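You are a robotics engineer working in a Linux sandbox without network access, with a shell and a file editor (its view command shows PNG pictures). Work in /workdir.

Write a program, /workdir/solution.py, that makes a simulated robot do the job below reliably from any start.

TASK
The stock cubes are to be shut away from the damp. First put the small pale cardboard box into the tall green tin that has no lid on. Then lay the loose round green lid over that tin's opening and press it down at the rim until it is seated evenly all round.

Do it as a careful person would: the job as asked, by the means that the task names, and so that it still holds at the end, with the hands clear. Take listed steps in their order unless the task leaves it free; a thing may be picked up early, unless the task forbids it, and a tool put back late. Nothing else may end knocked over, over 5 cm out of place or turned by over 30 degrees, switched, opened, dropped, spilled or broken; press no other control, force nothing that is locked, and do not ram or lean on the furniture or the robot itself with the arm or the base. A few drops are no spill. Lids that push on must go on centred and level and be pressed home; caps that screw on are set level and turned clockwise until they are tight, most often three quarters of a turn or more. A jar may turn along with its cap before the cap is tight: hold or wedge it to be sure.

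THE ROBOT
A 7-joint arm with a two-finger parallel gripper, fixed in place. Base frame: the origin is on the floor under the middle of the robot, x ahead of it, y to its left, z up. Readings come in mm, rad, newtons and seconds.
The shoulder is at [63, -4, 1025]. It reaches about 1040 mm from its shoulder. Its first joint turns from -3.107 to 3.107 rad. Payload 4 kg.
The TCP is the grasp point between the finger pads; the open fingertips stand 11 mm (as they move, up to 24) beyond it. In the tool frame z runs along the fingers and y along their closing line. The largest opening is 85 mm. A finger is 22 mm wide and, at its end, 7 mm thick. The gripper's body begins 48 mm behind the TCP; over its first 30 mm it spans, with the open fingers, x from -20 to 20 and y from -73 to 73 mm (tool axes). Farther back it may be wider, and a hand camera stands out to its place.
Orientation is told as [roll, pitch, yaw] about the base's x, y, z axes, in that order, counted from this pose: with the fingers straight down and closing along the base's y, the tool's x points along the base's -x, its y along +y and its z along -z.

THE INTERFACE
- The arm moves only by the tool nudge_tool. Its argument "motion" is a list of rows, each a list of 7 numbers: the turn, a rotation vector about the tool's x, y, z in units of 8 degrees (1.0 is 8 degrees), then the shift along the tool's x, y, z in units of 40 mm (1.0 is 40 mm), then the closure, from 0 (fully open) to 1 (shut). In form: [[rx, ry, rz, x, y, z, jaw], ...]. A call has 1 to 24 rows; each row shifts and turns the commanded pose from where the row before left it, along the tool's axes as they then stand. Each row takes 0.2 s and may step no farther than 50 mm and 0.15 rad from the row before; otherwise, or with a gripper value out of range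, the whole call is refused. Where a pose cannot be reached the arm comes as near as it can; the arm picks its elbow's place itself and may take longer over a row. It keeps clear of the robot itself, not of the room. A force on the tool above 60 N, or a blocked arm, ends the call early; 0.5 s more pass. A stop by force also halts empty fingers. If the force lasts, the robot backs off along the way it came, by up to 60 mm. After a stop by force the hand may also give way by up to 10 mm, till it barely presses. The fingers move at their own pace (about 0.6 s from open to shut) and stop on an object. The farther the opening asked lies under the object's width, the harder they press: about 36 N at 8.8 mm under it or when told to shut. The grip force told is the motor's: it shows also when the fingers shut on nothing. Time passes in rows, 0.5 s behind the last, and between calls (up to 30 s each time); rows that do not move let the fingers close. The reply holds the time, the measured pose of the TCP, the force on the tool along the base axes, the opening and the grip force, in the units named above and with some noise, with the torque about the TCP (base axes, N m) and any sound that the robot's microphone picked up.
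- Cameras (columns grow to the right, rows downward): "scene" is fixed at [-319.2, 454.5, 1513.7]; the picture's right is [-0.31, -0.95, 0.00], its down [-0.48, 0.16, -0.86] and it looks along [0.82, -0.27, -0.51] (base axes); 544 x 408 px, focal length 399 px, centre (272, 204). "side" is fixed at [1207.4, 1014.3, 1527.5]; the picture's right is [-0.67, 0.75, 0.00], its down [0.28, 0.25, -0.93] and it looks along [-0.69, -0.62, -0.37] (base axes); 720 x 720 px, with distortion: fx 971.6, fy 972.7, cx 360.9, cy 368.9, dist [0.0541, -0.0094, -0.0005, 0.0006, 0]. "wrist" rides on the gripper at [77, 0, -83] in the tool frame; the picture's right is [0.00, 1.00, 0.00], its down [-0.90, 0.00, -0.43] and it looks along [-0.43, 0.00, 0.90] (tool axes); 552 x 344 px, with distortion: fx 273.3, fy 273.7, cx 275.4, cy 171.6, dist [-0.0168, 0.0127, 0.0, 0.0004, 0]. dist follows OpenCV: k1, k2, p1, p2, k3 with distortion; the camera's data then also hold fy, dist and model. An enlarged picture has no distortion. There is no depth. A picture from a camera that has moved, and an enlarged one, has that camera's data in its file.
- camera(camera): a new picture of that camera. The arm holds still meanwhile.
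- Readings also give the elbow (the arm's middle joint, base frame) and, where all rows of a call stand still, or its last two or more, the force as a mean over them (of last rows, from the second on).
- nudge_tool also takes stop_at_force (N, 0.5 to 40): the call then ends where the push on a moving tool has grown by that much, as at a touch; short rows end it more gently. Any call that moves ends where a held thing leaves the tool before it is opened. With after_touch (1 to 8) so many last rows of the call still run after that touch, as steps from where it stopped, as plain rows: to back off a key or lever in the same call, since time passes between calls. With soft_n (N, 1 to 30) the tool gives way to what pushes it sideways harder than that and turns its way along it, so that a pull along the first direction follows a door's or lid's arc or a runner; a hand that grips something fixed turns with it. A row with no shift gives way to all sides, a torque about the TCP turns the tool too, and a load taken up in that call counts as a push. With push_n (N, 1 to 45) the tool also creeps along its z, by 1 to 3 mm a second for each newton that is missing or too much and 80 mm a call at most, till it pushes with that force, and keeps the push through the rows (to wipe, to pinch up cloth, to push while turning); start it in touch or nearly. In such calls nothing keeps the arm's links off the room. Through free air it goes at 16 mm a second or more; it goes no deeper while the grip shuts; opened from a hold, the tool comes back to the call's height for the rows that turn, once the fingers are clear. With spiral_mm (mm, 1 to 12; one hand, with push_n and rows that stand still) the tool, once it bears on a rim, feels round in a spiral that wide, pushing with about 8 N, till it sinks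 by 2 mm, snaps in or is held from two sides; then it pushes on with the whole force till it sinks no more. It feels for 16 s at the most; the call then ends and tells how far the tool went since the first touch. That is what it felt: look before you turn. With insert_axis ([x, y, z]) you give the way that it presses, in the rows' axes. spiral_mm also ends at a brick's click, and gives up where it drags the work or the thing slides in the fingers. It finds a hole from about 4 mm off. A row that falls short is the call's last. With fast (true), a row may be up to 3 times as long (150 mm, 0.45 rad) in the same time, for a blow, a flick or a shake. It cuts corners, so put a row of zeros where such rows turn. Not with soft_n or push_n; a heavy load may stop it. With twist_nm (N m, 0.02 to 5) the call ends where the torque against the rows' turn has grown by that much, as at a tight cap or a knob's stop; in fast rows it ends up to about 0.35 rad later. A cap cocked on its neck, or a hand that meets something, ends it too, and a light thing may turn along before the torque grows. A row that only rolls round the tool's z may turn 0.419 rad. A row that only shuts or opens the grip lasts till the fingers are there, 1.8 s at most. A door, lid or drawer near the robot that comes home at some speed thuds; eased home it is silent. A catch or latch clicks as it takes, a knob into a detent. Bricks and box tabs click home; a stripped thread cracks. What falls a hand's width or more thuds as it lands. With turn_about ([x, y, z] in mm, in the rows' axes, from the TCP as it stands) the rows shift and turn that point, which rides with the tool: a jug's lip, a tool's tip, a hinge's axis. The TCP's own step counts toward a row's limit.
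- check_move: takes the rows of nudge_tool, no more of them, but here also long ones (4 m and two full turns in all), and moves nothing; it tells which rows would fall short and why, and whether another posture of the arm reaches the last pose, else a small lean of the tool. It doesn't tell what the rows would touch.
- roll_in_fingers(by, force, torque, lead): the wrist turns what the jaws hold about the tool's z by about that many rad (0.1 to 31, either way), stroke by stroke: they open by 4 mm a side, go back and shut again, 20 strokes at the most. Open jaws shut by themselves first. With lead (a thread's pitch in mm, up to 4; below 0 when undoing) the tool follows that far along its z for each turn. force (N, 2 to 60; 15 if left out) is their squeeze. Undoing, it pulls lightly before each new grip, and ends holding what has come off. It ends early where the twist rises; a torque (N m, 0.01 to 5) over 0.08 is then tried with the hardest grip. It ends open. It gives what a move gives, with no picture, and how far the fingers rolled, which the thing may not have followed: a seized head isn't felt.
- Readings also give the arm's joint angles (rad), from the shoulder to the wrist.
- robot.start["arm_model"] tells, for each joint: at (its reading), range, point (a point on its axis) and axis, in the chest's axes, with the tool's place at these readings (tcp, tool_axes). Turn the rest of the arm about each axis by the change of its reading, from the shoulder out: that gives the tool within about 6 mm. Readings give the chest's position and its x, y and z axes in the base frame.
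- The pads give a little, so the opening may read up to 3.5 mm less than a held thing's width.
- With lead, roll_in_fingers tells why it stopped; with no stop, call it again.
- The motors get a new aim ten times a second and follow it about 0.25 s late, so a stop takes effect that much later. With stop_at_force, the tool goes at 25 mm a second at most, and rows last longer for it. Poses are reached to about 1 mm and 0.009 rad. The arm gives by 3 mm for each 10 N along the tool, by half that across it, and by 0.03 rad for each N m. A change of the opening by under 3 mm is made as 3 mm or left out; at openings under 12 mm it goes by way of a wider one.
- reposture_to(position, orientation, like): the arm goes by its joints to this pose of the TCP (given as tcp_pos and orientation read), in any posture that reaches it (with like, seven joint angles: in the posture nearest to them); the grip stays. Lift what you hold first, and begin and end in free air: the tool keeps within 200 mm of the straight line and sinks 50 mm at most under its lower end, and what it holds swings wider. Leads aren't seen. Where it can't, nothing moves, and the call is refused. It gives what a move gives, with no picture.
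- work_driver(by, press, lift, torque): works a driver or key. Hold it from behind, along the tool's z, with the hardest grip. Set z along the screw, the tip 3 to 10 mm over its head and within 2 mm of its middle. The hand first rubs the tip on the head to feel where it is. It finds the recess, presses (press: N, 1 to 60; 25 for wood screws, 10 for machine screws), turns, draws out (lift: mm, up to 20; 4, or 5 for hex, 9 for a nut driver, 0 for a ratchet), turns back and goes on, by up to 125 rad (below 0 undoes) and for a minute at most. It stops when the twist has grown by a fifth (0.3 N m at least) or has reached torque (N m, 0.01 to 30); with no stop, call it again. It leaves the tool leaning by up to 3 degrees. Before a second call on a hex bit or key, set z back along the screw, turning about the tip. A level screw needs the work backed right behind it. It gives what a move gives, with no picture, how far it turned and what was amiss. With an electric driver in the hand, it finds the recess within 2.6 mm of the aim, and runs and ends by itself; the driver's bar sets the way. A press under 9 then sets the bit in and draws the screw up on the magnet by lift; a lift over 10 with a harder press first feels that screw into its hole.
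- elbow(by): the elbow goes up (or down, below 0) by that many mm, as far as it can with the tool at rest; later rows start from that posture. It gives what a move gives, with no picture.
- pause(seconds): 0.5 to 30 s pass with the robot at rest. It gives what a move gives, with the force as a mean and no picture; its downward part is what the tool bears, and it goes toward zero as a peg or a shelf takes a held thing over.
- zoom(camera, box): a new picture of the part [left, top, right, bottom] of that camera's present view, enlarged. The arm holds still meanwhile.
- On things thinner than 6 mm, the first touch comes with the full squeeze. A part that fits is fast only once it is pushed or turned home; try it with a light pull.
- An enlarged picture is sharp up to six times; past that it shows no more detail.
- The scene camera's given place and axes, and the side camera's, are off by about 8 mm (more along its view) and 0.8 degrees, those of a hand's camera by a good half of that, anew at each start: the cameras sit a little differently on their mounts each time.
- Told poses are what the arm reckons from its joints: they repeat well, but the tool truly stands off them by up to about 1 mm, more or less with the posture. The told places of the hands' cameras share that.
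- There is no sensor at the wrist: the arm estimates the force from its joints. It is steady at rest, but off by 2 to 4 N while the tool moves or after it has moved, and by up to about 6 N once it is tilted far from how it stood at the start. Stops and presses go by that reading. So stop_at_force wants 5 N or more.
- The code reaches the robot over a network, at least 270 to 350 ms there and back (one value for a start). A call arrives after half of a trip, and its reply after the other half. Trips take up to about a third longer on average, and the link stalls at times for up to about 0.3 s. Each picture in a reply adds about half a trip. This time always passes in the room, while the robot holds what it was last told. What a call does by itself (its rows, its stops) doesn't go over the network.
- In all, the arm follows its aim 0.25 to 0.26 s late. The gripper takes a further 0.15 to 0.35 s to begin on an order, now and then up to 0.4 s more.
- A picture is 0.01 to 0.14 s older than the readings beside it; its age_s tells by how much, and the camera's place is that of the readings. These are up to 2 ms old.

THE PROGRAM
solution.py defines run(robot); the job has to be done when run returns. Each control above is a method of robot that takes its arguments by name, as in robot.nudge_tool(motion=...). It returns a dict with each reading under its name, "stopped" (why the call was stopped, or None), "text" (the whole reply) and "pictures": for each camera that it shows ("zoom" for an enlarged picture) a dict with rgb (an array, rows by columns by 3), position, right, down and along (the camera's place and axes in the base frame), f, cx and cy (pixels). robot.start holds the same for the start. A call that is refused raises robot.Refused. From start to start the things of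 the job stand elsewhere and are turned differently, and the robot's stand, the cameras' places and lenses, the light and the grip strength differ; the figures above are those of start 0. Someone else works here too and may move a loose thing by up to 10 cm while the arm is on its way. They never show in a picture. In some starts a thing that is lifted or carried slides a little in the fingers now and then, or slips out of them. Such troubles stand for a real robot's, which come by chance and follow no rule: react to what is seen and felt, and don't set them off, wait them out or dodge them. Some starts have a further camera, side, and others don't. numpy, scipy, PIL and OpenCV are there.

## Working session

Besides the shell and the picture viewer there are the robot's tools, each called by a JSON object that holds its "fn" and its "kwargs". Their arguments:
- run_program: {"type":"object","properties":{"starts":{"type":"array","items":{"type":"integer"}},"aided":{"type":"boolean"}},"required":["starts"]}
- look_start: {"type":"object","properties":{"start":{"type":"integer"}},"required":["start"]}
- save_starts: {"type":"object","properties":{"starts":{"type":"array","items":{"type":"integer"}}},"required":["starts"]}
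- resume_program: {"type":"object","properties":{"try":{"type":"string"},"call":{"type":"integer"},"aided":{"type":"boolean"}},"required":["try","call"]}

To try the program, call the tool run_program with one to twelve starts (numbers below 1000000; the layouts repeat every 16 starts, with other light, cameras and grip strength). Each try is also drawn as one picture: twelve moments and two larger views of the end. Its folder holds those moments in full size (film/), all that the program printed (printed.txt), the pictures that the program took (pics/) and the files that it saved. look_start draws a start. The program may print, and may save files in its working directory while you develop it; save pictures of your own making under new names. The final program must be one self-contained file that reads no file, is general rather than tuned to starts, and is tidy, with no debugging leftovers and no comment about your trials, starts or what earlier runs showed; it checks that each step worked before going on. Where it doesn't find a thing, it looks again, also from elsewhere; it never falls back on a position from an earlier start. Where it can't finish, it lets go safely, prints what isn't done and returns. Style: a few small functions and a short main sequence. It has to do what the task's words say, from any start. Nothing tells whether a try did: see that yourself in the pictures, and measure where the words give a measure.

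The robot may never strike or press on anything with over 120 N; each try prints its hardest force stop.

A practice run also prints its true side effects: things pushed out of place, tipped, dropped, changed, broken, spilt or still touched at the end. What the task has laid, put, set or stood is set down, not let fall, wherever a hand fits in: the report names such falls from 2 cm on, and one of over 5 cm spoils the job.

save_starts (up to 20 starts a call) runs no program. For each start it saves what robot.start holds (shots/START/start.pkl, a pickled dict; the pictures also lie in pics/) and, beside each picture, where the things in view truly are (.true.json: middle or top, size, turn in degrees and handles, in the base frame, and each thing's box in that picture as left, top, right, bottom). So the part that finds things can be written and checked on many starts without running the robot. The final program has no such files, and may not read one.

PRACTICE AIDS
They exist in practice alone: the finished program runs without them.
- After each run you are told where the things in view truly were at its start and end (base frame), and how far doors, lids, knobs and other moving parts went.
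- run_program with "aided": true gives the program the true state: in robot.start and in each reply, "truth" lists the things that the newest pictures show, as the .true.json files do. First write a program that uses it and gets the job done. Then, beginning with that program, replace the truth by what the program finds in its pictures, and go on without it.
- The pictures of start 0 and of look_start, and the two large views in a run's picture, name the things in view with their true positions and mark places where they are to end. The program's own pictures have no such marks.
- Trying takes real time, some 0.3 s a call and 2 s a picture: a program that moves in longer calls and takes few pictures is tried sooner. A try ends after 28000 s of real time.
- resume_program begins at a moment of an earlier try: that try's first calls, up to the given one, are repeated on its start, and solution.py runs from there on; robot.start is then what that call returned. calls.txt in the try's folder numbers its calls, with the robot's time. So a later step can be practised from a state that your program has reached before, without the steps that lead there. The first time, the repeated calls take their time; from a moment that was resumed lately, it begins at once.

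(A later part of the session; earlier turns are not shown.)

```bash
cd /workdir; ls runs/123_start6178; for d in runs/123_start*; do echo "== $d calls $(wc -l < $d/calls.txt) left: $(grep -c -i 'left the tool' $d/calls.txt) thud: $(grep -c -i thud $d/calls.txt)"; done; head -n 5 runs/123_start6178/calls.txt; cat runs/123_start6178/calls.txt | cut -c1-200 | sed -n 40,175p
```

```text
calls.txt
film
film.png
pics
printed.txt
solution.py
== runs/123_start6172 calls 148 left: 0 thud: 0
== runs/123_start6173 calls 162 left: 0 thud: 0
== runs/123_start6174 calls 151 left: 0 thud: 0
== runs/123_start6175 calls 150 left: 0 thud: 0
== runs/123_start6176 calls 171 left: 0 thud: 0
== runs/123_start6177 calls 148 left: 0 thud: 0
== runs/123_start6178 calls 169 left: 0 thud: 0
== runs/123_start6179 calls 150 left: 0 thud: 0
== runs/123_start6180 calls 146 left: 0 thud: 0
== runs/123_start6181 calls 154 left: 0 thud: 0
== runs/123_start6182 calls 146 left: 0 thud: 0
== runs/123_start6183 calls 158 left: 0 thud: 0
1 3.1 s reposture_to
2 4.6 s nudge_tool
3 5.0 s camera
4 6.2 s nudge_tool
5 6.6 s camera
40 78.8 s camera
41 82.0 s nudge_tool
42 82.4 s camera
43 86.5 s nudge_tool
44 89.2 s nudge_tool
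45 89.6 s camera
46 92.5 s nudge_tool
47 93.7 s nudge_tool
48 97.5 s nudge_tool
49 99.9 s nudge_tool
50 101.6 s nudge_tool
51 103.1 s nudge_tool
52 107.4 s nudge_tool
53 110.6 s nudge_tool
54 114.7 s nudge_tool
55 115.2 s camera
56 115.8 s camera
57 118.1 s nudge_tool
58 119.2 s nudge_tool
59 122.3 s nudge_tool
60 124.6 s nudge_tool
61 125.8 s nudge_tool
62 128.5 s nudge_tool
63 129.7 s nudge_tool
64 131.4 s nudge_tool
65 131.7 s camera
66 134.1 s nudge_tool
67 136.7 s nudge_tool
68 138.0 s nudge_tool
69 141.6 s nudge_tool
70 144.1 s nudge_tool
71 149.1 s nudge_tool
72 150.6 s nudge_tool
73 151.7 s nudge_tool
74 153.7 s nudge_tool
75 154.1 s camera
76 154.7 s camera
77 157.7 s nudge_tool
78 159.6 s nudge_tool
79 162.9 s nudge_tool
80 165.2 s nudge_tool
81 166.2 s nudge_tool
82 168.9 s nudge_tool
83 170.1 s nudge_tool
84 171.9 s nudge_tool
85 172.4 s camera
86 175.4 s nudge_tool
87 176.5 s nudge_tool
88 181.9 s nudge_tool
89 183.0 s nudge_tool
90 186.8 s nudge_tool
91 189.3 s nudge_tool
92 190.6 s nudge_tool
93 194.4 s nudge_tool
94 195.5 s nudge_tool
95 199.2 s nudge_tool
96 201.7 s nudge_tool
97 202.7 s nudge_tool
98 206.6 s nudge_tool
99 207.7 s nudge_tool
100 211.6 s nudge_tool
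101 214.1 s nudge_tool
102 215.2 s nudge_tool
103 219.1 s nudge_tool
104 220.3 s nudge_tool
105 224.3 s nudge_tool
106 226.8 s nudge_tool
107 228.0 s nudge_tool
108 229.1 s nudge_tool
109 230.4 s nudge_tool
110 231.5 s nudge_tool
111 234.4 s nudge_tool
112 236.9 s nudge_tool
113 239.3 s nudge_tool
114 241.8 s nudge_tool
115 244.2 s nudge_tool
116 245.9 s nudge_tool
117 247.0 s nudge_tool
118 248.1 s nudge_tool
119 249.1 s nudge_tool
120 252.0 s nudge_tool
121 253.1 s nudge_tool
122 254.2 s nudge_tool
123 258.0 s nudge_tool
124 259.0 s nudge_tool
125 261.9 s nudge_tool
126 262.9 s nudge_tool
127 264.3 s nudge_tool
128 268.2 s nudge_tool
129 269.3 s nudge_tool
130 272.1 s nudge_tool
131 273.2 s nudge_tool
132 274.2 s nudge_tool
133 278.1 s nudge_tool
134 279.2 s nudge_tool
135 282.1 s nudge_tool
136 283.7 s nudge_tool
137 284.8 s nudge_tool
138 288.7 s nudge_tool
139 289.7 s nudge_tool
140 292.8 s nudge_tool
141 295.2 s nudge_tool
142 297.7 s nudge_tool
143 300.1 s nudge_tool
144 301.8 s nudge_tool
145 302.9 s nudge_tool
146 306.8 s nudge_tool
147 307.9 s nudge_tool
148 310.8 s nudge_tool
149 313.3 s nudge_tool
150 315.8 s nudge_tool
151 318.2 s nudge_tool
152 319.9 s nudge_tool
153 321.1 s nudge_tool
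154 325.1 s nudge_tool
155 326.1 s nudge_tool
156 329.1 s nudge_tool
157 331.6 s nudge_tool
158 334.1 s nudge_tool
159 336.6 s nudge_tool
160 338.3 s nudge_tool
161 339.4 s nudge_tool
162 343.5 s nudge_tool
163 344.5 s nudge_tool
164 347.7 s nudge_tool
165 350.1 s nudge_tool
166 352.8 s nudge_tool
167 355.3 s nudge_tool
168 357.0 s nudge_tool
169 358.0 s nudge_tool
```

View /workdir/runs/123_start6178/film.png

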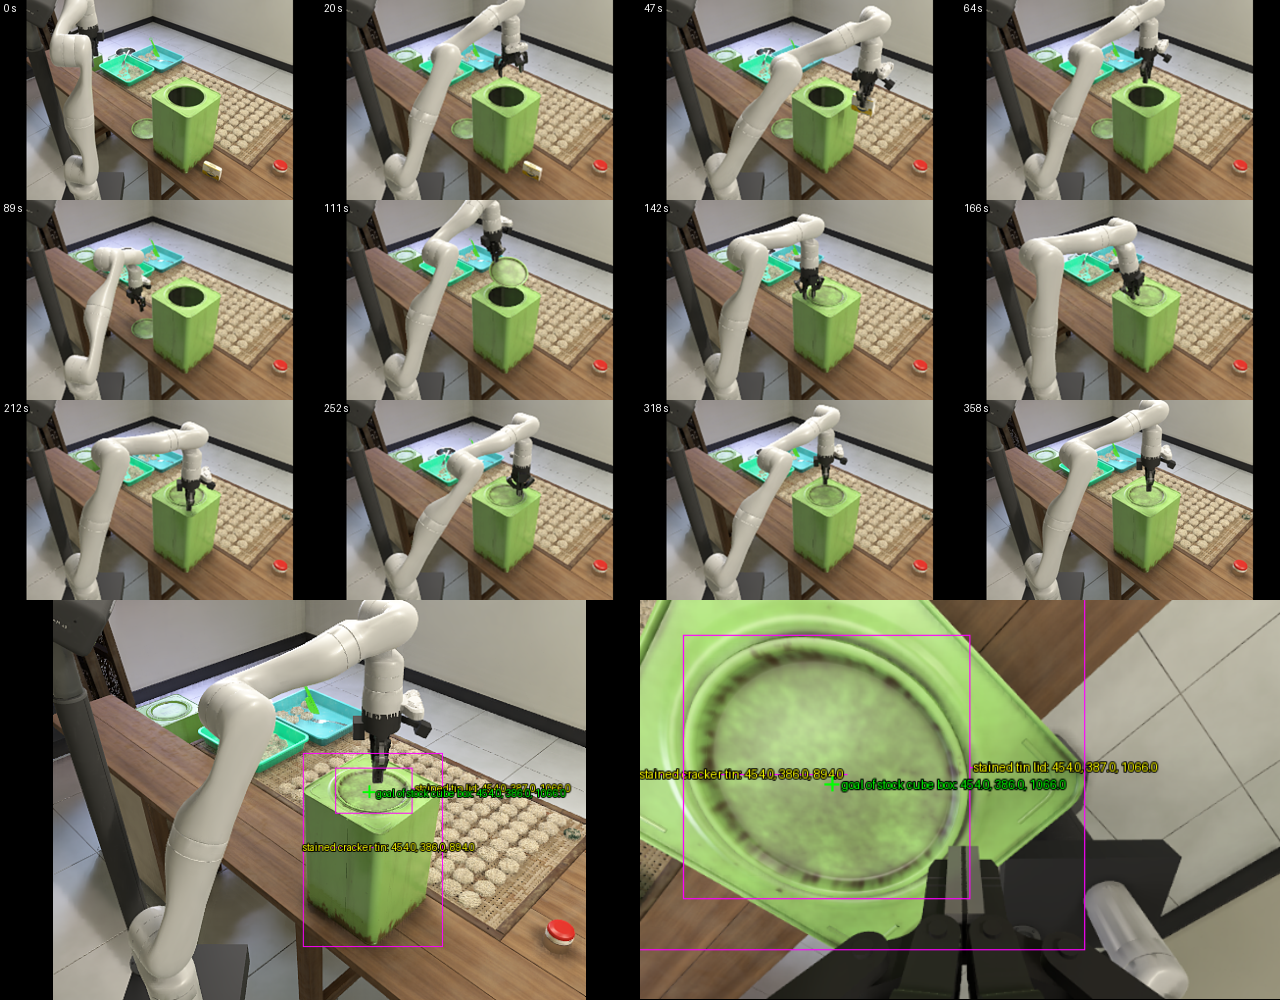

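View /workdir/runs/123_start6176/film.png

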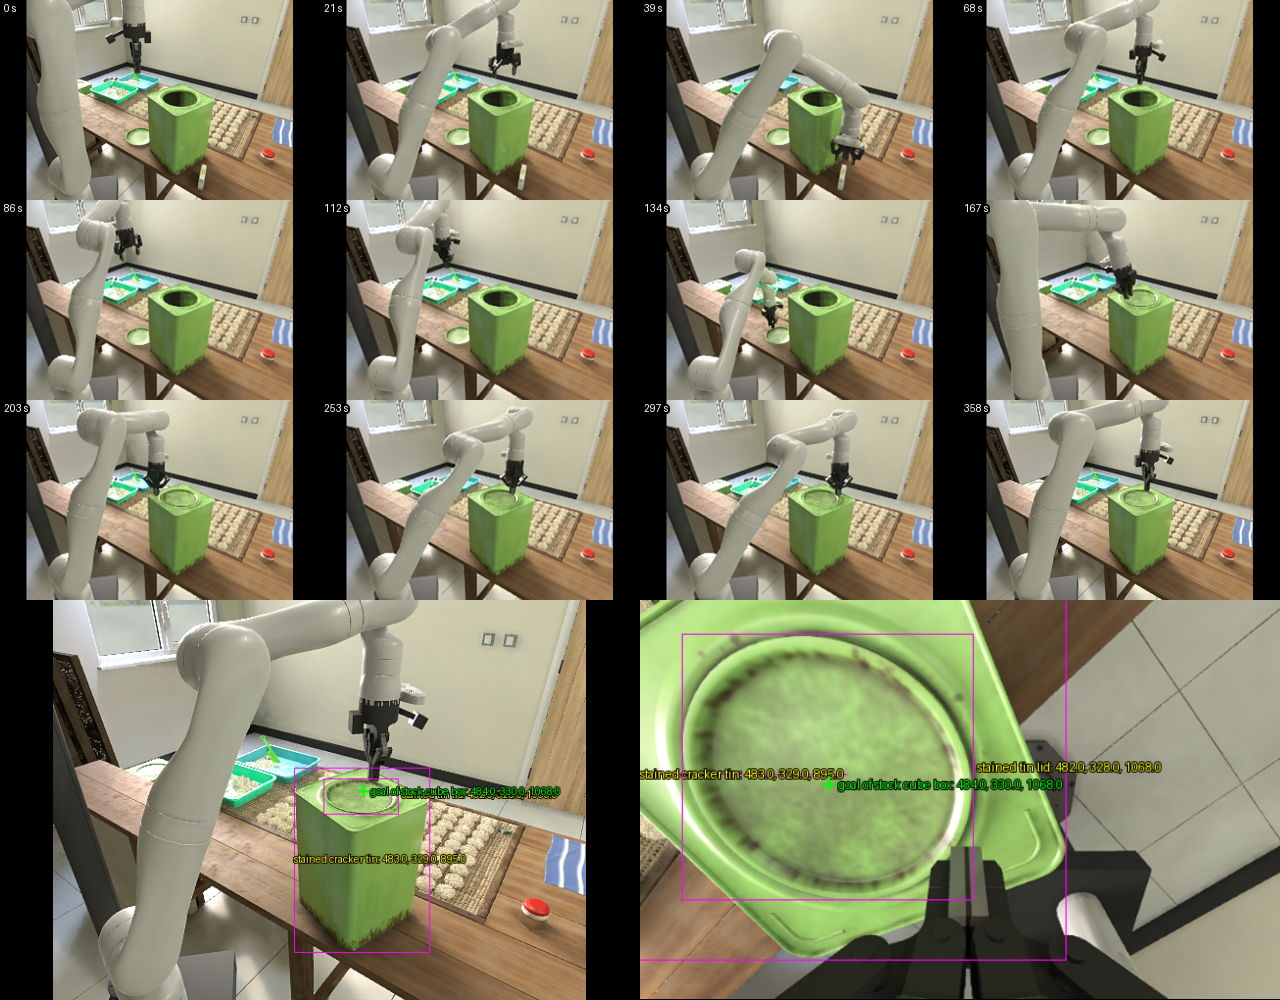

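View /workdir/runs/123_start6173/film.png

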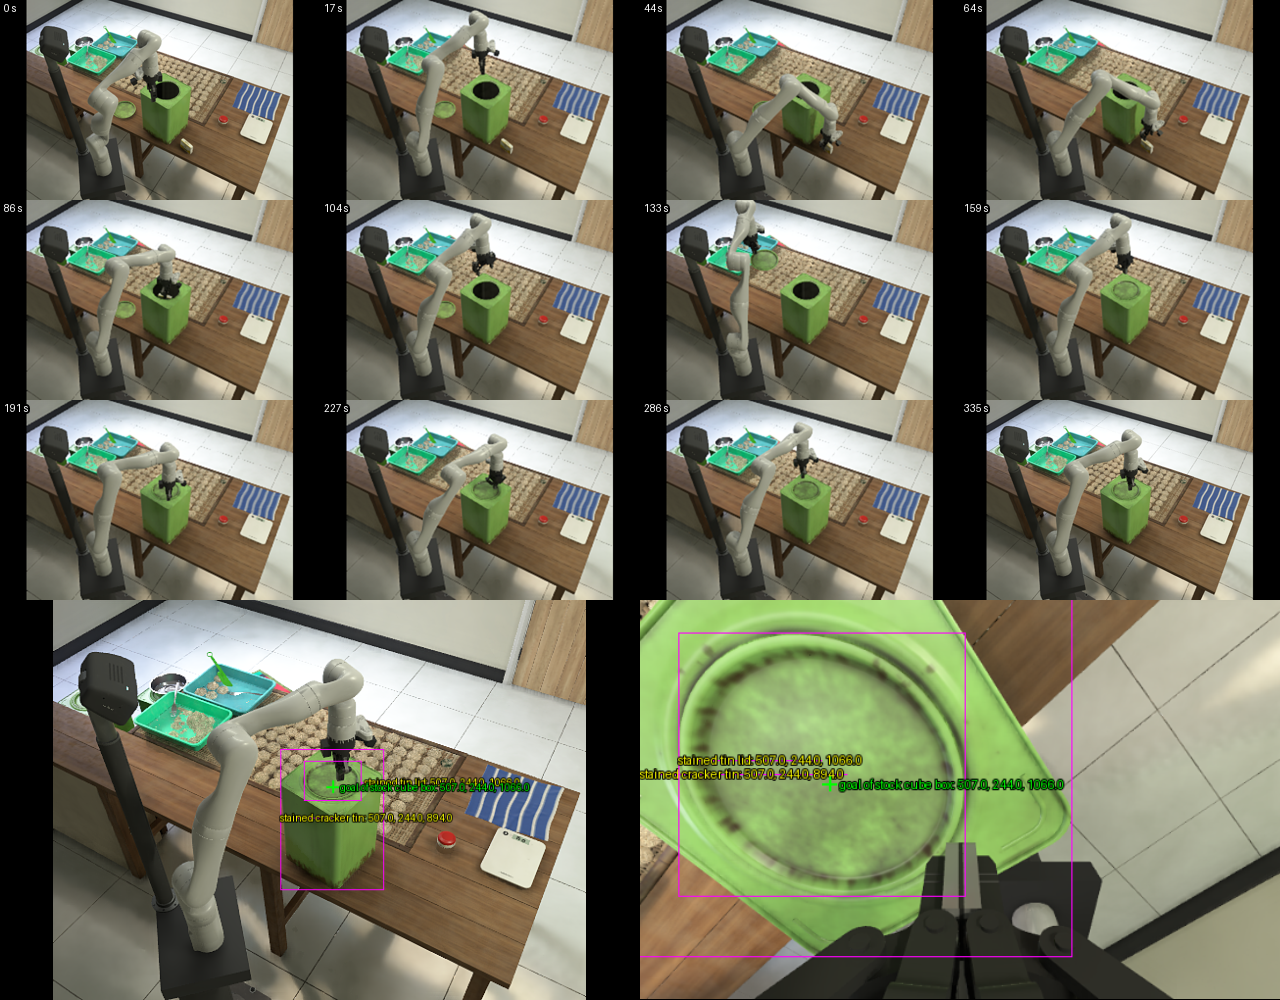

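View /workdir/runs/123_start6183/film.png

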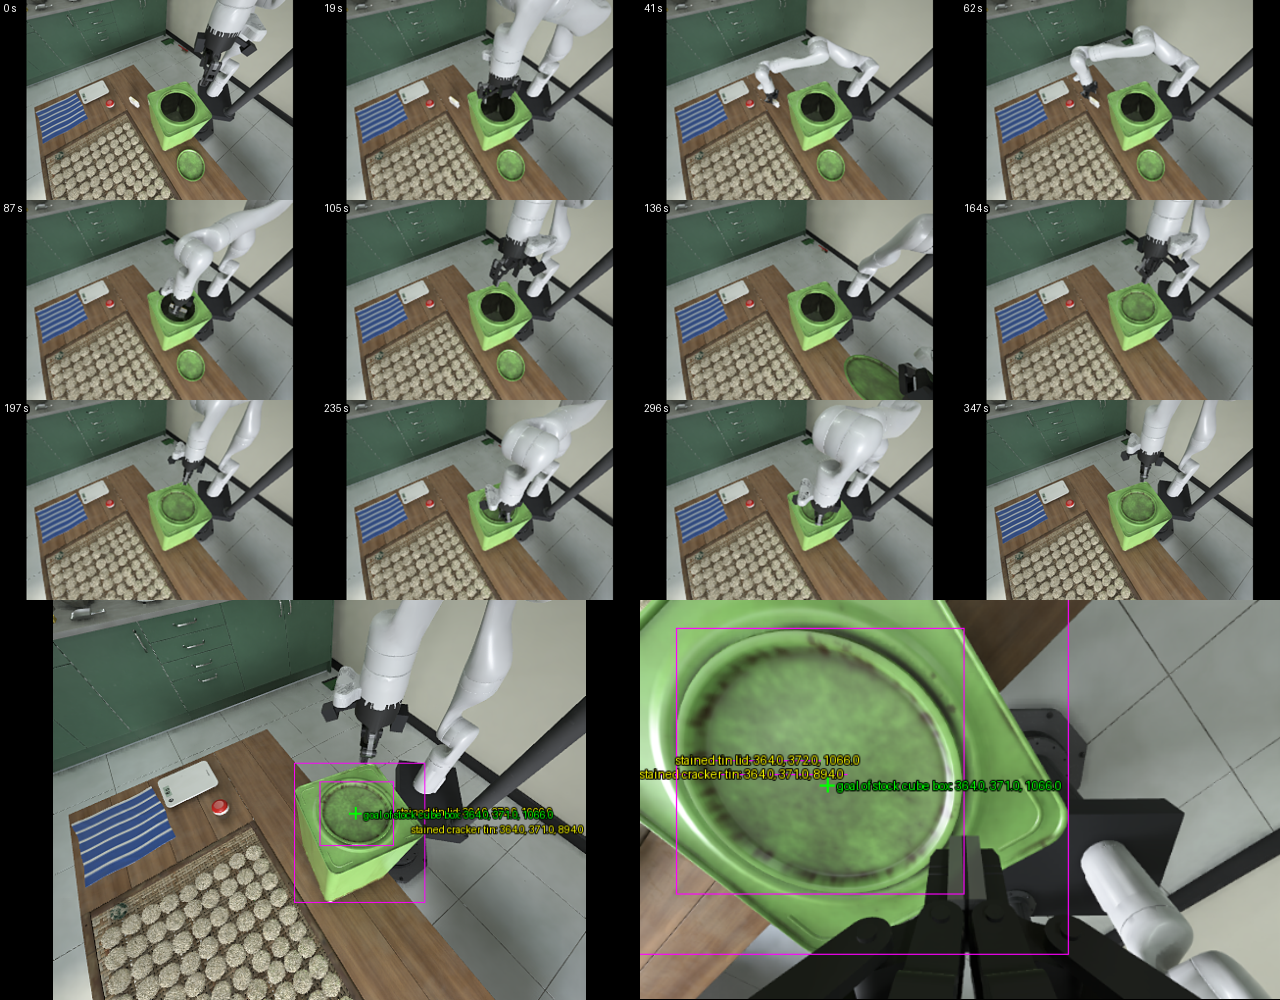

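```bash
cd /workdir; for d in runs/123_start*; do echo "$d: $(awk '{printf "%s", ($4=="camera")?"C":(($4=="nudge_tool")?".":substr($4,1,1))}' $d/calls.txt)"; done; ls runs/123_start6176/pics | head -n 80; sed -n 351,555p solution.py
```

```text
runs/123_start6172: r.C.C.C.eC.eC..eC..C......C........C...C.C..C.........CC........C...................................................................................
runs/123_start6173: r.C.C.C.eC.eC..eC.e.C.........C..C......C........C...C.C..C.........CC........C...................................................................................
runs/123_start6174: r.C.C.C.eC.eC..eC..C......eC........C...C.C..C.........CC........C........................e.e.......e..................................................
runs/123_start6175: r.C.C.C.eC.eC..eC.e.C.....e.eC........C...C.C..C.........CC........C..................................................................................
runs/123_start6176: r.C.C.C.C.eC.eC..C.e.C......C........C...eC.C..C.........C.C..C.........CC.e.e...e..e.C....................................................................................
runs/123_start6177: r.C.C.C.eC.eC..C..C......C........C...C.C..C.........CC........C....................................................................................
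runs/123_start6178: r.C.C.C.eC.eC..C..C......C.........C...C.C..C.........CC........C.........CC........C....................................................................................
runs/123_start6179: r.C.C.C.C.eC.eC..C..C......C........C...C.C..C.........CC........C....................................................................................
runs/123_start6180: r.C.C.C.eC.eC..C..C......C........C...C.C..C.........CC........C..................................................................................
runs/123_start6181: r.C.C.C.eC.eC..eC.e.eC......C........C...C.C..C.........CC.e.e...e..e.eC..e...............................................................................
runs/123_start6182: r.C.C.C.eC.eC..C..C......C........C...C.C..C.........CC........C..................................................................................
runs/123_start6183: r.C.C.C.eC.eC..C..C.........C..C......C........C...C.C..C.........CC........C.................................................................................
000_scene.json
000_scene.png
000_side.json
000_side.png
000_wrist.json
000_wrist.png
003_wrist.json
003_wrist.png
006_wrist.json
006_wrist.png
008_wrist.json
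008_wrist.png
011_wrist.json
011_wrist.png
015_wrist.json
015_wrist.png
019_wrist.json
019_wrist.png
023_wrist.json
023_wrist.png
028_wrist.json
028_wrist.png
038_wrist.json
038_wrist.png
049_wrist.json
049_wrist.png
056_wrist.json
056_wrist.png
059_wrist.json
059_wrist.png
063_wrist.json
063_wrist.png
077_wrist.json
077_wrist.png
079_wrist.json
079_wrist.png
083_wrist.json
083_wrist.png
096_wrist.json
096_wrist.png
097_wrist.json
097_wrist.png
112_wrist.json
112_wrist.png
        for share, margin in product(np.linspace(-0.35, 0.35, min(5, int(span / 12))), margins):
            edge = half * outward + share * span * along
            pairs.append([edge - margins[0] * outward, edge + margin * outward])
    return np.array(pairs)


def level_grid(middle, cells, cell):
    steps = np.arange(-cells, cells + 1) * cell
    return middle + np.stack(np.meshgrid(steps, steps, [0.0], indexing="ij"), -1)[:, :, 0]


def best_match(picture, image, patterns, near, reach, cell):
    """Slide level patterns about a place: the score, middle and index of the one that fits best."""
    size, rim = int(reach / cell), int(np.abs(patterns).max() / cell) + 1
    grid = level_grid(near, size + rim, cell)
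    windows = np.lib.stride_tricks.sliding_window_view(sample(picture, image, grid), (2 * size + 1,) * 2)
    matches = []
    for index, pattern in enumerate(patterns):
        i, j, _ = (rim + np.rint(pattern / cell).astype(int)).T
        falls = np.nan_to_num(windows[i[0], j[0]] - windows[i[1], j[1]])
        scores = falls.mean(0) - falls.std(0) / 2
        i, j = np.unravel_index(scores.argmax(), scores.shape)
        matches.append((float(scores[i, j]), grid[rim + i, rim + j], index))
    return max(matches, key=lambda match: match[0])


def circle_edges(picture, image, centre, low, high, normal=UP):
    """Sight lines, in the camera's axes, to the first clear rise of the image from one radius to the other."""
    directions, radii = spokes(120, normal), np.linspace(low, high, int(5 * abs(high - low)))
    profiles = sample(picture, image, centre + directions[:, None] * radii[:, None])
    rises = np.nan_to_num(ndimage.gaussian_filter1d(profiles, 2, order=1))
    peaks = (rises == ndimage.maximum_filter1d(rises, 7)) & (rises > 0.25 * np.percentile(rises.max(1), 85))
    points = (centre + directions * radii[peaks.argmax(1), None])[peaks.any(1)]
    return (points - picture["position"]) @ camera_axes(picture).T


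def distances(picture, sights, centre, normal=UP):
    """How far from the centre the sight lines cross its plane."""
    rays = sights @ camera_axes(picture)
    offset = picture["position"] - centre
    return np.linalg.norm(offset - rays * (offset @ normal / (rays @ normal))[:, None], axis=1)


def robust_fit(misses, guess, pull=0.0):
    """The values that best explain the misses, outliers aside, pulled toward zero by those weights; and what stays."""
    def terms(x):
        miss = misses(x)
        return np.r_[np.sign(miss) * np.sqrt(np.log1p((2 * miss) ** 2)), x * pull]

    x = optimize.least_squares(terms, guess, x_scale="jac").x
    return x, np.abs(misses(x))


def hole_edges(picture, top):
    return circle_edges(picture, paint(picture), top - NECK_DEPTH * UP, HOLE_RADIUS - 10, HOLE_RADIUS + 10)


def hole_misses(picture, sights, xy):
    """The dark of the opening is bounded by the neck's upper or lower edge, whichever hides more."""
    upper, lower = (distances(picture, sights, at_height(xy, z)) for z in (TIN_TOP, TIN_TOP - NECK_DEPTH))
    return np.maximum(upper, lower) - HOLE_RADIUS


def guess_tin(picture, near, reach):
    """The score and the middle of what looks most like the tin's dark opening."""
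    return best_match(picture, -paint(picture), [ring(HOLE_RADIUS - 12, HOLE_RADIUS + 12)], near, reach, 5)[:2]


def spot_outline(picture, near, reach):
    """The tin, by the square outline of its top."""
    def match(yaws, near, reach, cell, margins):
        squares = [rectangle(2 * TIN_HALF, 2 * TIN_HALF, yaw, margins) for yaw in yaws]
        _, top, index = best_match(picture, paint(picture), squares, near, reach, cell)
        return Thing(top, yaws[index])

    tin = match(np.radians(np.arange(0, 90, 2)), near, reach, 2, [6])
    return match(tin.yaw + np.radians(np.arange(-2, 3)), tin.top, 10, 1, [2, 4])


def spot_tin(picture, near, calibrated):
    """The open tin, by the edge of its opening; where that shows only faintly, it has to fit closely."""
    for reach in (30, 0, 300):
        score, top = guess_tin(picture, near, reach)
        sights, clear = hole_edges(picture, top), score > 0.13
        any_size = clear and not calibrated  # a camera that sits off along its view shows it too large or small
        x, misses = robust_fit(lambda x: hole_misses(picture, sights, x) - any_size * x[2], at_height(top, 0.0), UP)
        if np.sum(misses < (5 if clear else 2)) >= max(45, 0.6 * len(misses)):
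            top = at_height(x, TIN_TOP)
            return Thing(top, spot_outline(picture, top, 4).yaw)
    return None


def spot_box(picture, near):
    """The box standing or lying at the height of that place; right there, a weaker match will do."""
    def match(size, yaws, near, reach, cell, margins):
        patterns = [rectangle(*size[:2], yaw, margins) for yaw in yaws]
        score, top, index = best_match(picture, paleness(picture), patterns, near, reach, cell)
        return score, Thing(top, yaws[index], size)

    level = TIN_TOP if near[2] >= TIN_TOP else TABLE
    reach, yaws = (picture["position"][2] - level) / 2.2, np.radians(np.arange(0, 180, 12))
    matches = [match(size, yaws, at_height(near, level + size[2]), reach, 4, [7, 20]) for size in BOX_SIZES]
    score, box = max(matches, key=lambda found: found[0])
    if score < (0.25 if apart(box.top, near) < 15 else 0.36):
        return None
    return match(box.size, box.yaw + np.radians(np.arange(-12, 13, 2)), box.top, 12, 1, [3, 6])[1]


def shows_box(picture, tin):
    """Whether a patch of other colour shows on the tin's plain floor."""
    floor = sample(picture, greenness(picture), level_grid(at_height(tin.top, TABLE + 40), 30, 2))
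    patches = ndimage.gaussian_filter(floor, 1.5) - ndimage.median_filter(floor, 25)
    return np.percentile(np.abs(patches), 99) > 0.035


def spot_lid(picture, near):
    """The lid lying on the table."""
    image = greenness(picture)
    score, top, _ = best_match(picture, image, [ring(LID_RADIUS - 5, LID_RADIUS + 5)],
                               at_height(near, TABLE + LID_HEIGHT), 300, 3)
    if score < 0.08:
        return None
    sights = circle_edges(picture, image, top, LID_RADIUS + 7, LID_RADIUS - 7)
    xy, _ = robust_fit(lambda xy: distances(picture, sights, at_height(xy, top[2])) - LID_RADIUS, top[:2])
    return Thing(at_height(xy, top[2]))


def spot_laid_lid(picture, near):
    """The lid lying on the tin, by the thin dark groove inside its rim."""
    green = channels(picture)[1] + 0.1
    match = partial(best_match, picture, np.log(ndimage.grey_closing(green, size=11) / green),
                    [ring(GROOVE_RADIUS, GROOVE_RADIUS - 10)])
    score, top, _ = match(at_height(near, TIN_TOP), 120, 1.5)
    return Thing(match(top, 3, 0.5)[1] + (LID_HEIGHT - 2) * UP) if score > 0.08 else None


def held_pose(x):
    """The middle and axes of a lid that has swung, rolled, drooped and slid (along y, z) by x in the pinch."""
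    axes = Rotation.from_euler("zyx", x[..., :3]).as_matrix()
    return [0.0, -5.0, PINCH_DEPTH] + x[..., 2:] * [0, 1, 1] + LID_RADIUS * axes[..., 1], axes


def spot_held_lid(picture, tcp, axes):
    """The middle and the downward axis, in the tool frame, of the lid pinched by its rim."""
    def misses(x):
        middle, lid = held_pose(x)
        return 2 * (distances(picture, sights, middle, lid[:, 2]) - LID_RADIUS + 1)

    right, down, along = camera_axes(picture) @ axes
    picture = dict(picture, position=(picture["position"] - tcp) @ axes, right=right, down=down, along=along)
    image = paint(picture)
    guesses = np.array(list(product(np.arange(-0.24, 0.25, 0.03), np.arange(-0.12, 0.13, 0.04),
                                    np.arange(-0.1, 0.75, 0.03), [0], [0])))
    middles, lids = held_pose(guesses)
    circles = spokes(48) @ lids.transpose(0, 2, 1)
    rim, *outside = (sample(picture, image, middles[:, None] + (LID_RADIUS + step) * circles) for step in (-4, 2, 5, 8))
    x = guesses[np.clip(np.nan_to_num(rim - np.fmax.reduce(outside)), -0.3, 0.3).sum(1).argmax()]
    for span in (7, 4):
        middle, lid = held_pose(x)
        sights = circle_edges(picture, image, middle, LID_RADIUS + span, LID_RADIUS - span, lid[:, 2])
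        x, left = robust_fit(misses, x, [0, 140, 0, 1.4, 1.4])
    if np.sum(left < 1) < 10:
        raise Trouble("the lid does not show clearly in the hand")
    middle, lid = held_pose(x)
    return middle, lid[:, 2]


# ---------------------------------------------------------------- finding

def tin_places(arm, near):
    yield near
    yield guess_tin(arm.look("scene"), near, 400)[1]
    for swing in (0.0, 0.5, -0.5, 1.0, -1.0, 1.5, -1.5):
        yield at_height(SHOULDER + 480 * heading(bearing(near) + swing), TIN_TOP)


def locate(arm, tin, yaw):
    """Measure the open tin anew from right above. Looks where it last stood, then all round."""
    tucked = 0.3 * arm.to_load(bearing(tin.top) + yaw)  # keeps a held lid well over the tin, but hides more
    for place in tin_places(arm, tin.top):
        with suppress(OutOfReach):
            for _ in range(3):
                arm.aim(place - tucked, 160, bearing(place) + yaw)
                seen, tucked = spot_tin(arm.look(), place, calibrated=arm.mount.any()), 0.0
                if seen is None:
                    break
                if apart(seen.top, place) < 25:
                    tin.top, tin.yaw = seen.top, seen.yaw
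                    return
                place = seen.top
    raise Exhausted("the open tin is nowhere to be seen")


def calibrate(arm, tin):
    """Measure how the hand camera sits on its mount, from four views of the tin's opening."""
    views = []
    for yaw, distance in ((-1.0, 160), (-2.4, 105), (-3.9, 160), (-5.2, 105)):
        arm.aim(tin.top + 30 * heading(bearing(tin.top) + yaw - np.pi / 2), distance, bearing(tin.top) + yaw)
        picture = arm.look()
        views.append((picture, hole_edges(picture, guess_tin(picture, tin.top, 150)[1])))

    def misses(x):
        return np.concatenate([hole_misses(remounted(picture, x[2:] * MOUNT_SPREAD), sights, x[:2])
                               for picture, sights in views])
```

```bash
cd /workdir; for s in 6173 6183; do echo == $s; sed -n 18,48p runs/123_start$s/calls.txt | tr '\n' ';'; echo; ls runs/123_start$s/pics/*.png | xargs -n1 basename | tr '\n' ' '; echo; ls runs/123_start$s/film | tr '\n' ' '; echo; done; echo == 6176; sed -n 52,80p runs/123_start6176/calls.txt | tr '\n' ';'; echo
python3 - <<'E'
import glob
from PIL import Image, ImageDraw
rows=[]
for s,idx in ((6173,(7,8,9,10,11)),(6183,(7,8,9,10,11)),(6176,(12,13,14,15,16))):
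    p=sorted(glob.glob(f'runs/123_start{s}/pics/*wrist.png'))
    rows.append([(s,p[i]) for i in idx])
W,H=400,249
im=Image.new('RGB',(W*5,H*3))
for r,row in enumerate(rows):
    for c,(s,f) in enumerate(row):
        t=Image.open(f).convert('RGB').resize((W,H))
        ImageDraw.Draw(t).text((4,4),f"{s} {f.split('/')[-1]}",fill=(255,0,0))
        im.paste(t,(c*W,r*H))
im.save('/tmp/regrips.png')
E
```

```text
== 6173
18 32.1 s nudge_tool;19 33.8 s elbow;20 36.2 s nudge_tool;21 36.5 s camera;22 39.2 s nudge_tool;23 40.5 s nudge_tool;24 43.7 s nudge_tool;25 46.1 s nudge_tool;26 48.7 s nudge_tool;27 50.9 s nudge_tool;28 52.7 s nudge_tool;29 55.3 s nudge_tool;30 56.8 s nudge_tool;31 57.0 s camera;32 58.9 s nudge_tool;33 61.3 s nudge_tool;34 61.6 s camera;35 64.2 s nudge_tool;36 65.4 s nudge_tool;37 68.6 s nudge_tool;38 70.8 s nudge_tool;39 74.9 s nudge_tool;40 77.9 s nudge_tool;41 78.2 s camera;42 79.8 s nudge_tool;43 80.8 s nudge_tool;44 86.4 s nudge_tool;45 88.7 s nudge_tool;46 90.9 s nudge_tool;47 92.7 s nudge_tool;48 95.1 s nudge_tool;
000_scene.png 000_side.png 000_wrist.png 004_wrist.png 006_wrist.png 009_wrist.png 013_wrist.png 017_wrist.png 022_wrist.png 027_wrist.png 040_wrist.png 043_wrist.png 053_wrist.png 064_wrist.png 070_wrist.png 072_wrist.png 076_wrist.png 089_wrist.png 091_wrist.png 101_wrist.png 
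00_0s.png 01_17s.png 02_44s.png 03_64s.png 04_86s.png 05_104s.png 06_133s.png 07_159s.png 08_191s.png 09_227s.png 10_286s.png 11_335s.png 
== 6183
18 30.5 s nudge_tool;19 30.8 s camera;20 33.6 s nudge_tool;21 35.7 s nudge_tool;22 39.0 s nudge_tool;23 41.2 s nudge_tool;24 43.5 s nudge_tool;25 45.8 s nudge_tool;26 48.0 s nudge_tool;27 50.7 s nudge_tool;28 52.2 s nudge_tool;29 52.6 s camera;30 55.2 s nudge_tool;31 57.9 s nudge_tool;32 58.3 s camera;33 61.7 s nudge_tool;34 63.0 s nudge_tool;35 66.3 s nudge_tool;36 68.5 s nudge_tool;37 72.6 s nudge_tool;38 78.1 s nudge_tool;39 78.4 s camera;40 80.2 s nudge_tool;41 81.2 s nudge_tool;42 86.9 s nudge_tool;43 89.2 s nudge_tool;44 91.5 s nudge_tool;45 93.4 s nudge_tool;46 96.0 s nudge_tool;47 97.1 s nudge_tool;48 97.5 s camera;
000_scene.png 000_side.png 000_wrist.png 003_wrist.png 005_wrist.png 008_wrist.png 012_wrist.png 016_wrist.png 020_wrist.png 024_wrist.png 037_wrist.png 041_wrist.png 051_wrist.png 062_wrist.png 068_wrist.png 070_wrist.png 074_wrist.png 088_wrist.png 089_wrist.png 099_wrist.png 
00_0s.png 01_19s.png 02_41s.png 03_62s.png 04_87s.png 05_105s.png 06_136s.png 07_164s.png 08_197s.png 09_235s.png 10_296s.png 11_347s.png 
== 6176
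52 105.2 s nudge_tool;53 106.9 s nudge_tool;54 109.1 s nudge_tool;55 111.7 s nudge_tool;56 114.5 s nudge_tool;57 118.6 s nudge_tool;58 119.0 s camera;59 122.3 s nudge_tool;60 122.7 s camera;61 126.7 s nudge_tool;62 129.4 s nudge_tool;63 129.8 s camera;64 132.5 s nudge_tool;65 133.7 s nudge_tool;66 137.3 s nudge_tool;67 139.8 s nudge_tool;68 141.7 s nudge_tool;69 142.7 s nudge_tool;70 146.9 s nudge_tool;71 150.2 s nudge_tool;72 154.1 s nudge_tool;73 154.5 s camera;74 155.0 s camera;75 157.2 s nudge_tool;76 158.2 s elbow;77 159.2 s nudge_tool;78 160.4 s elbow;79 163.6 s nudge_tool;80 165.8 s nudge_tool;
```

View /tmp/regrips.png

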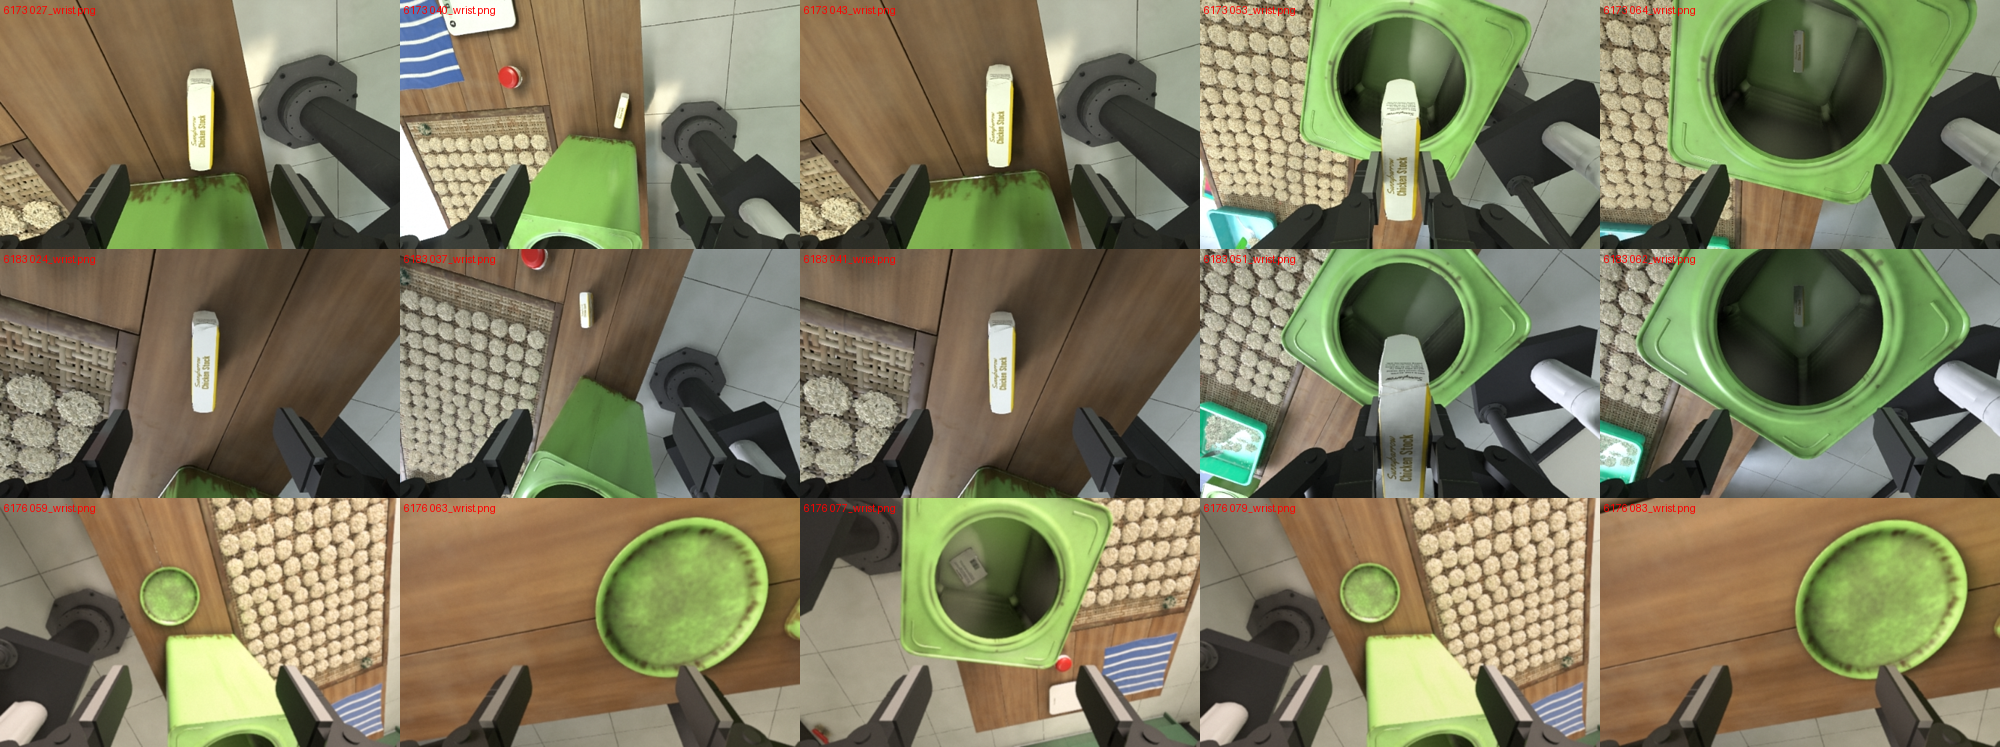

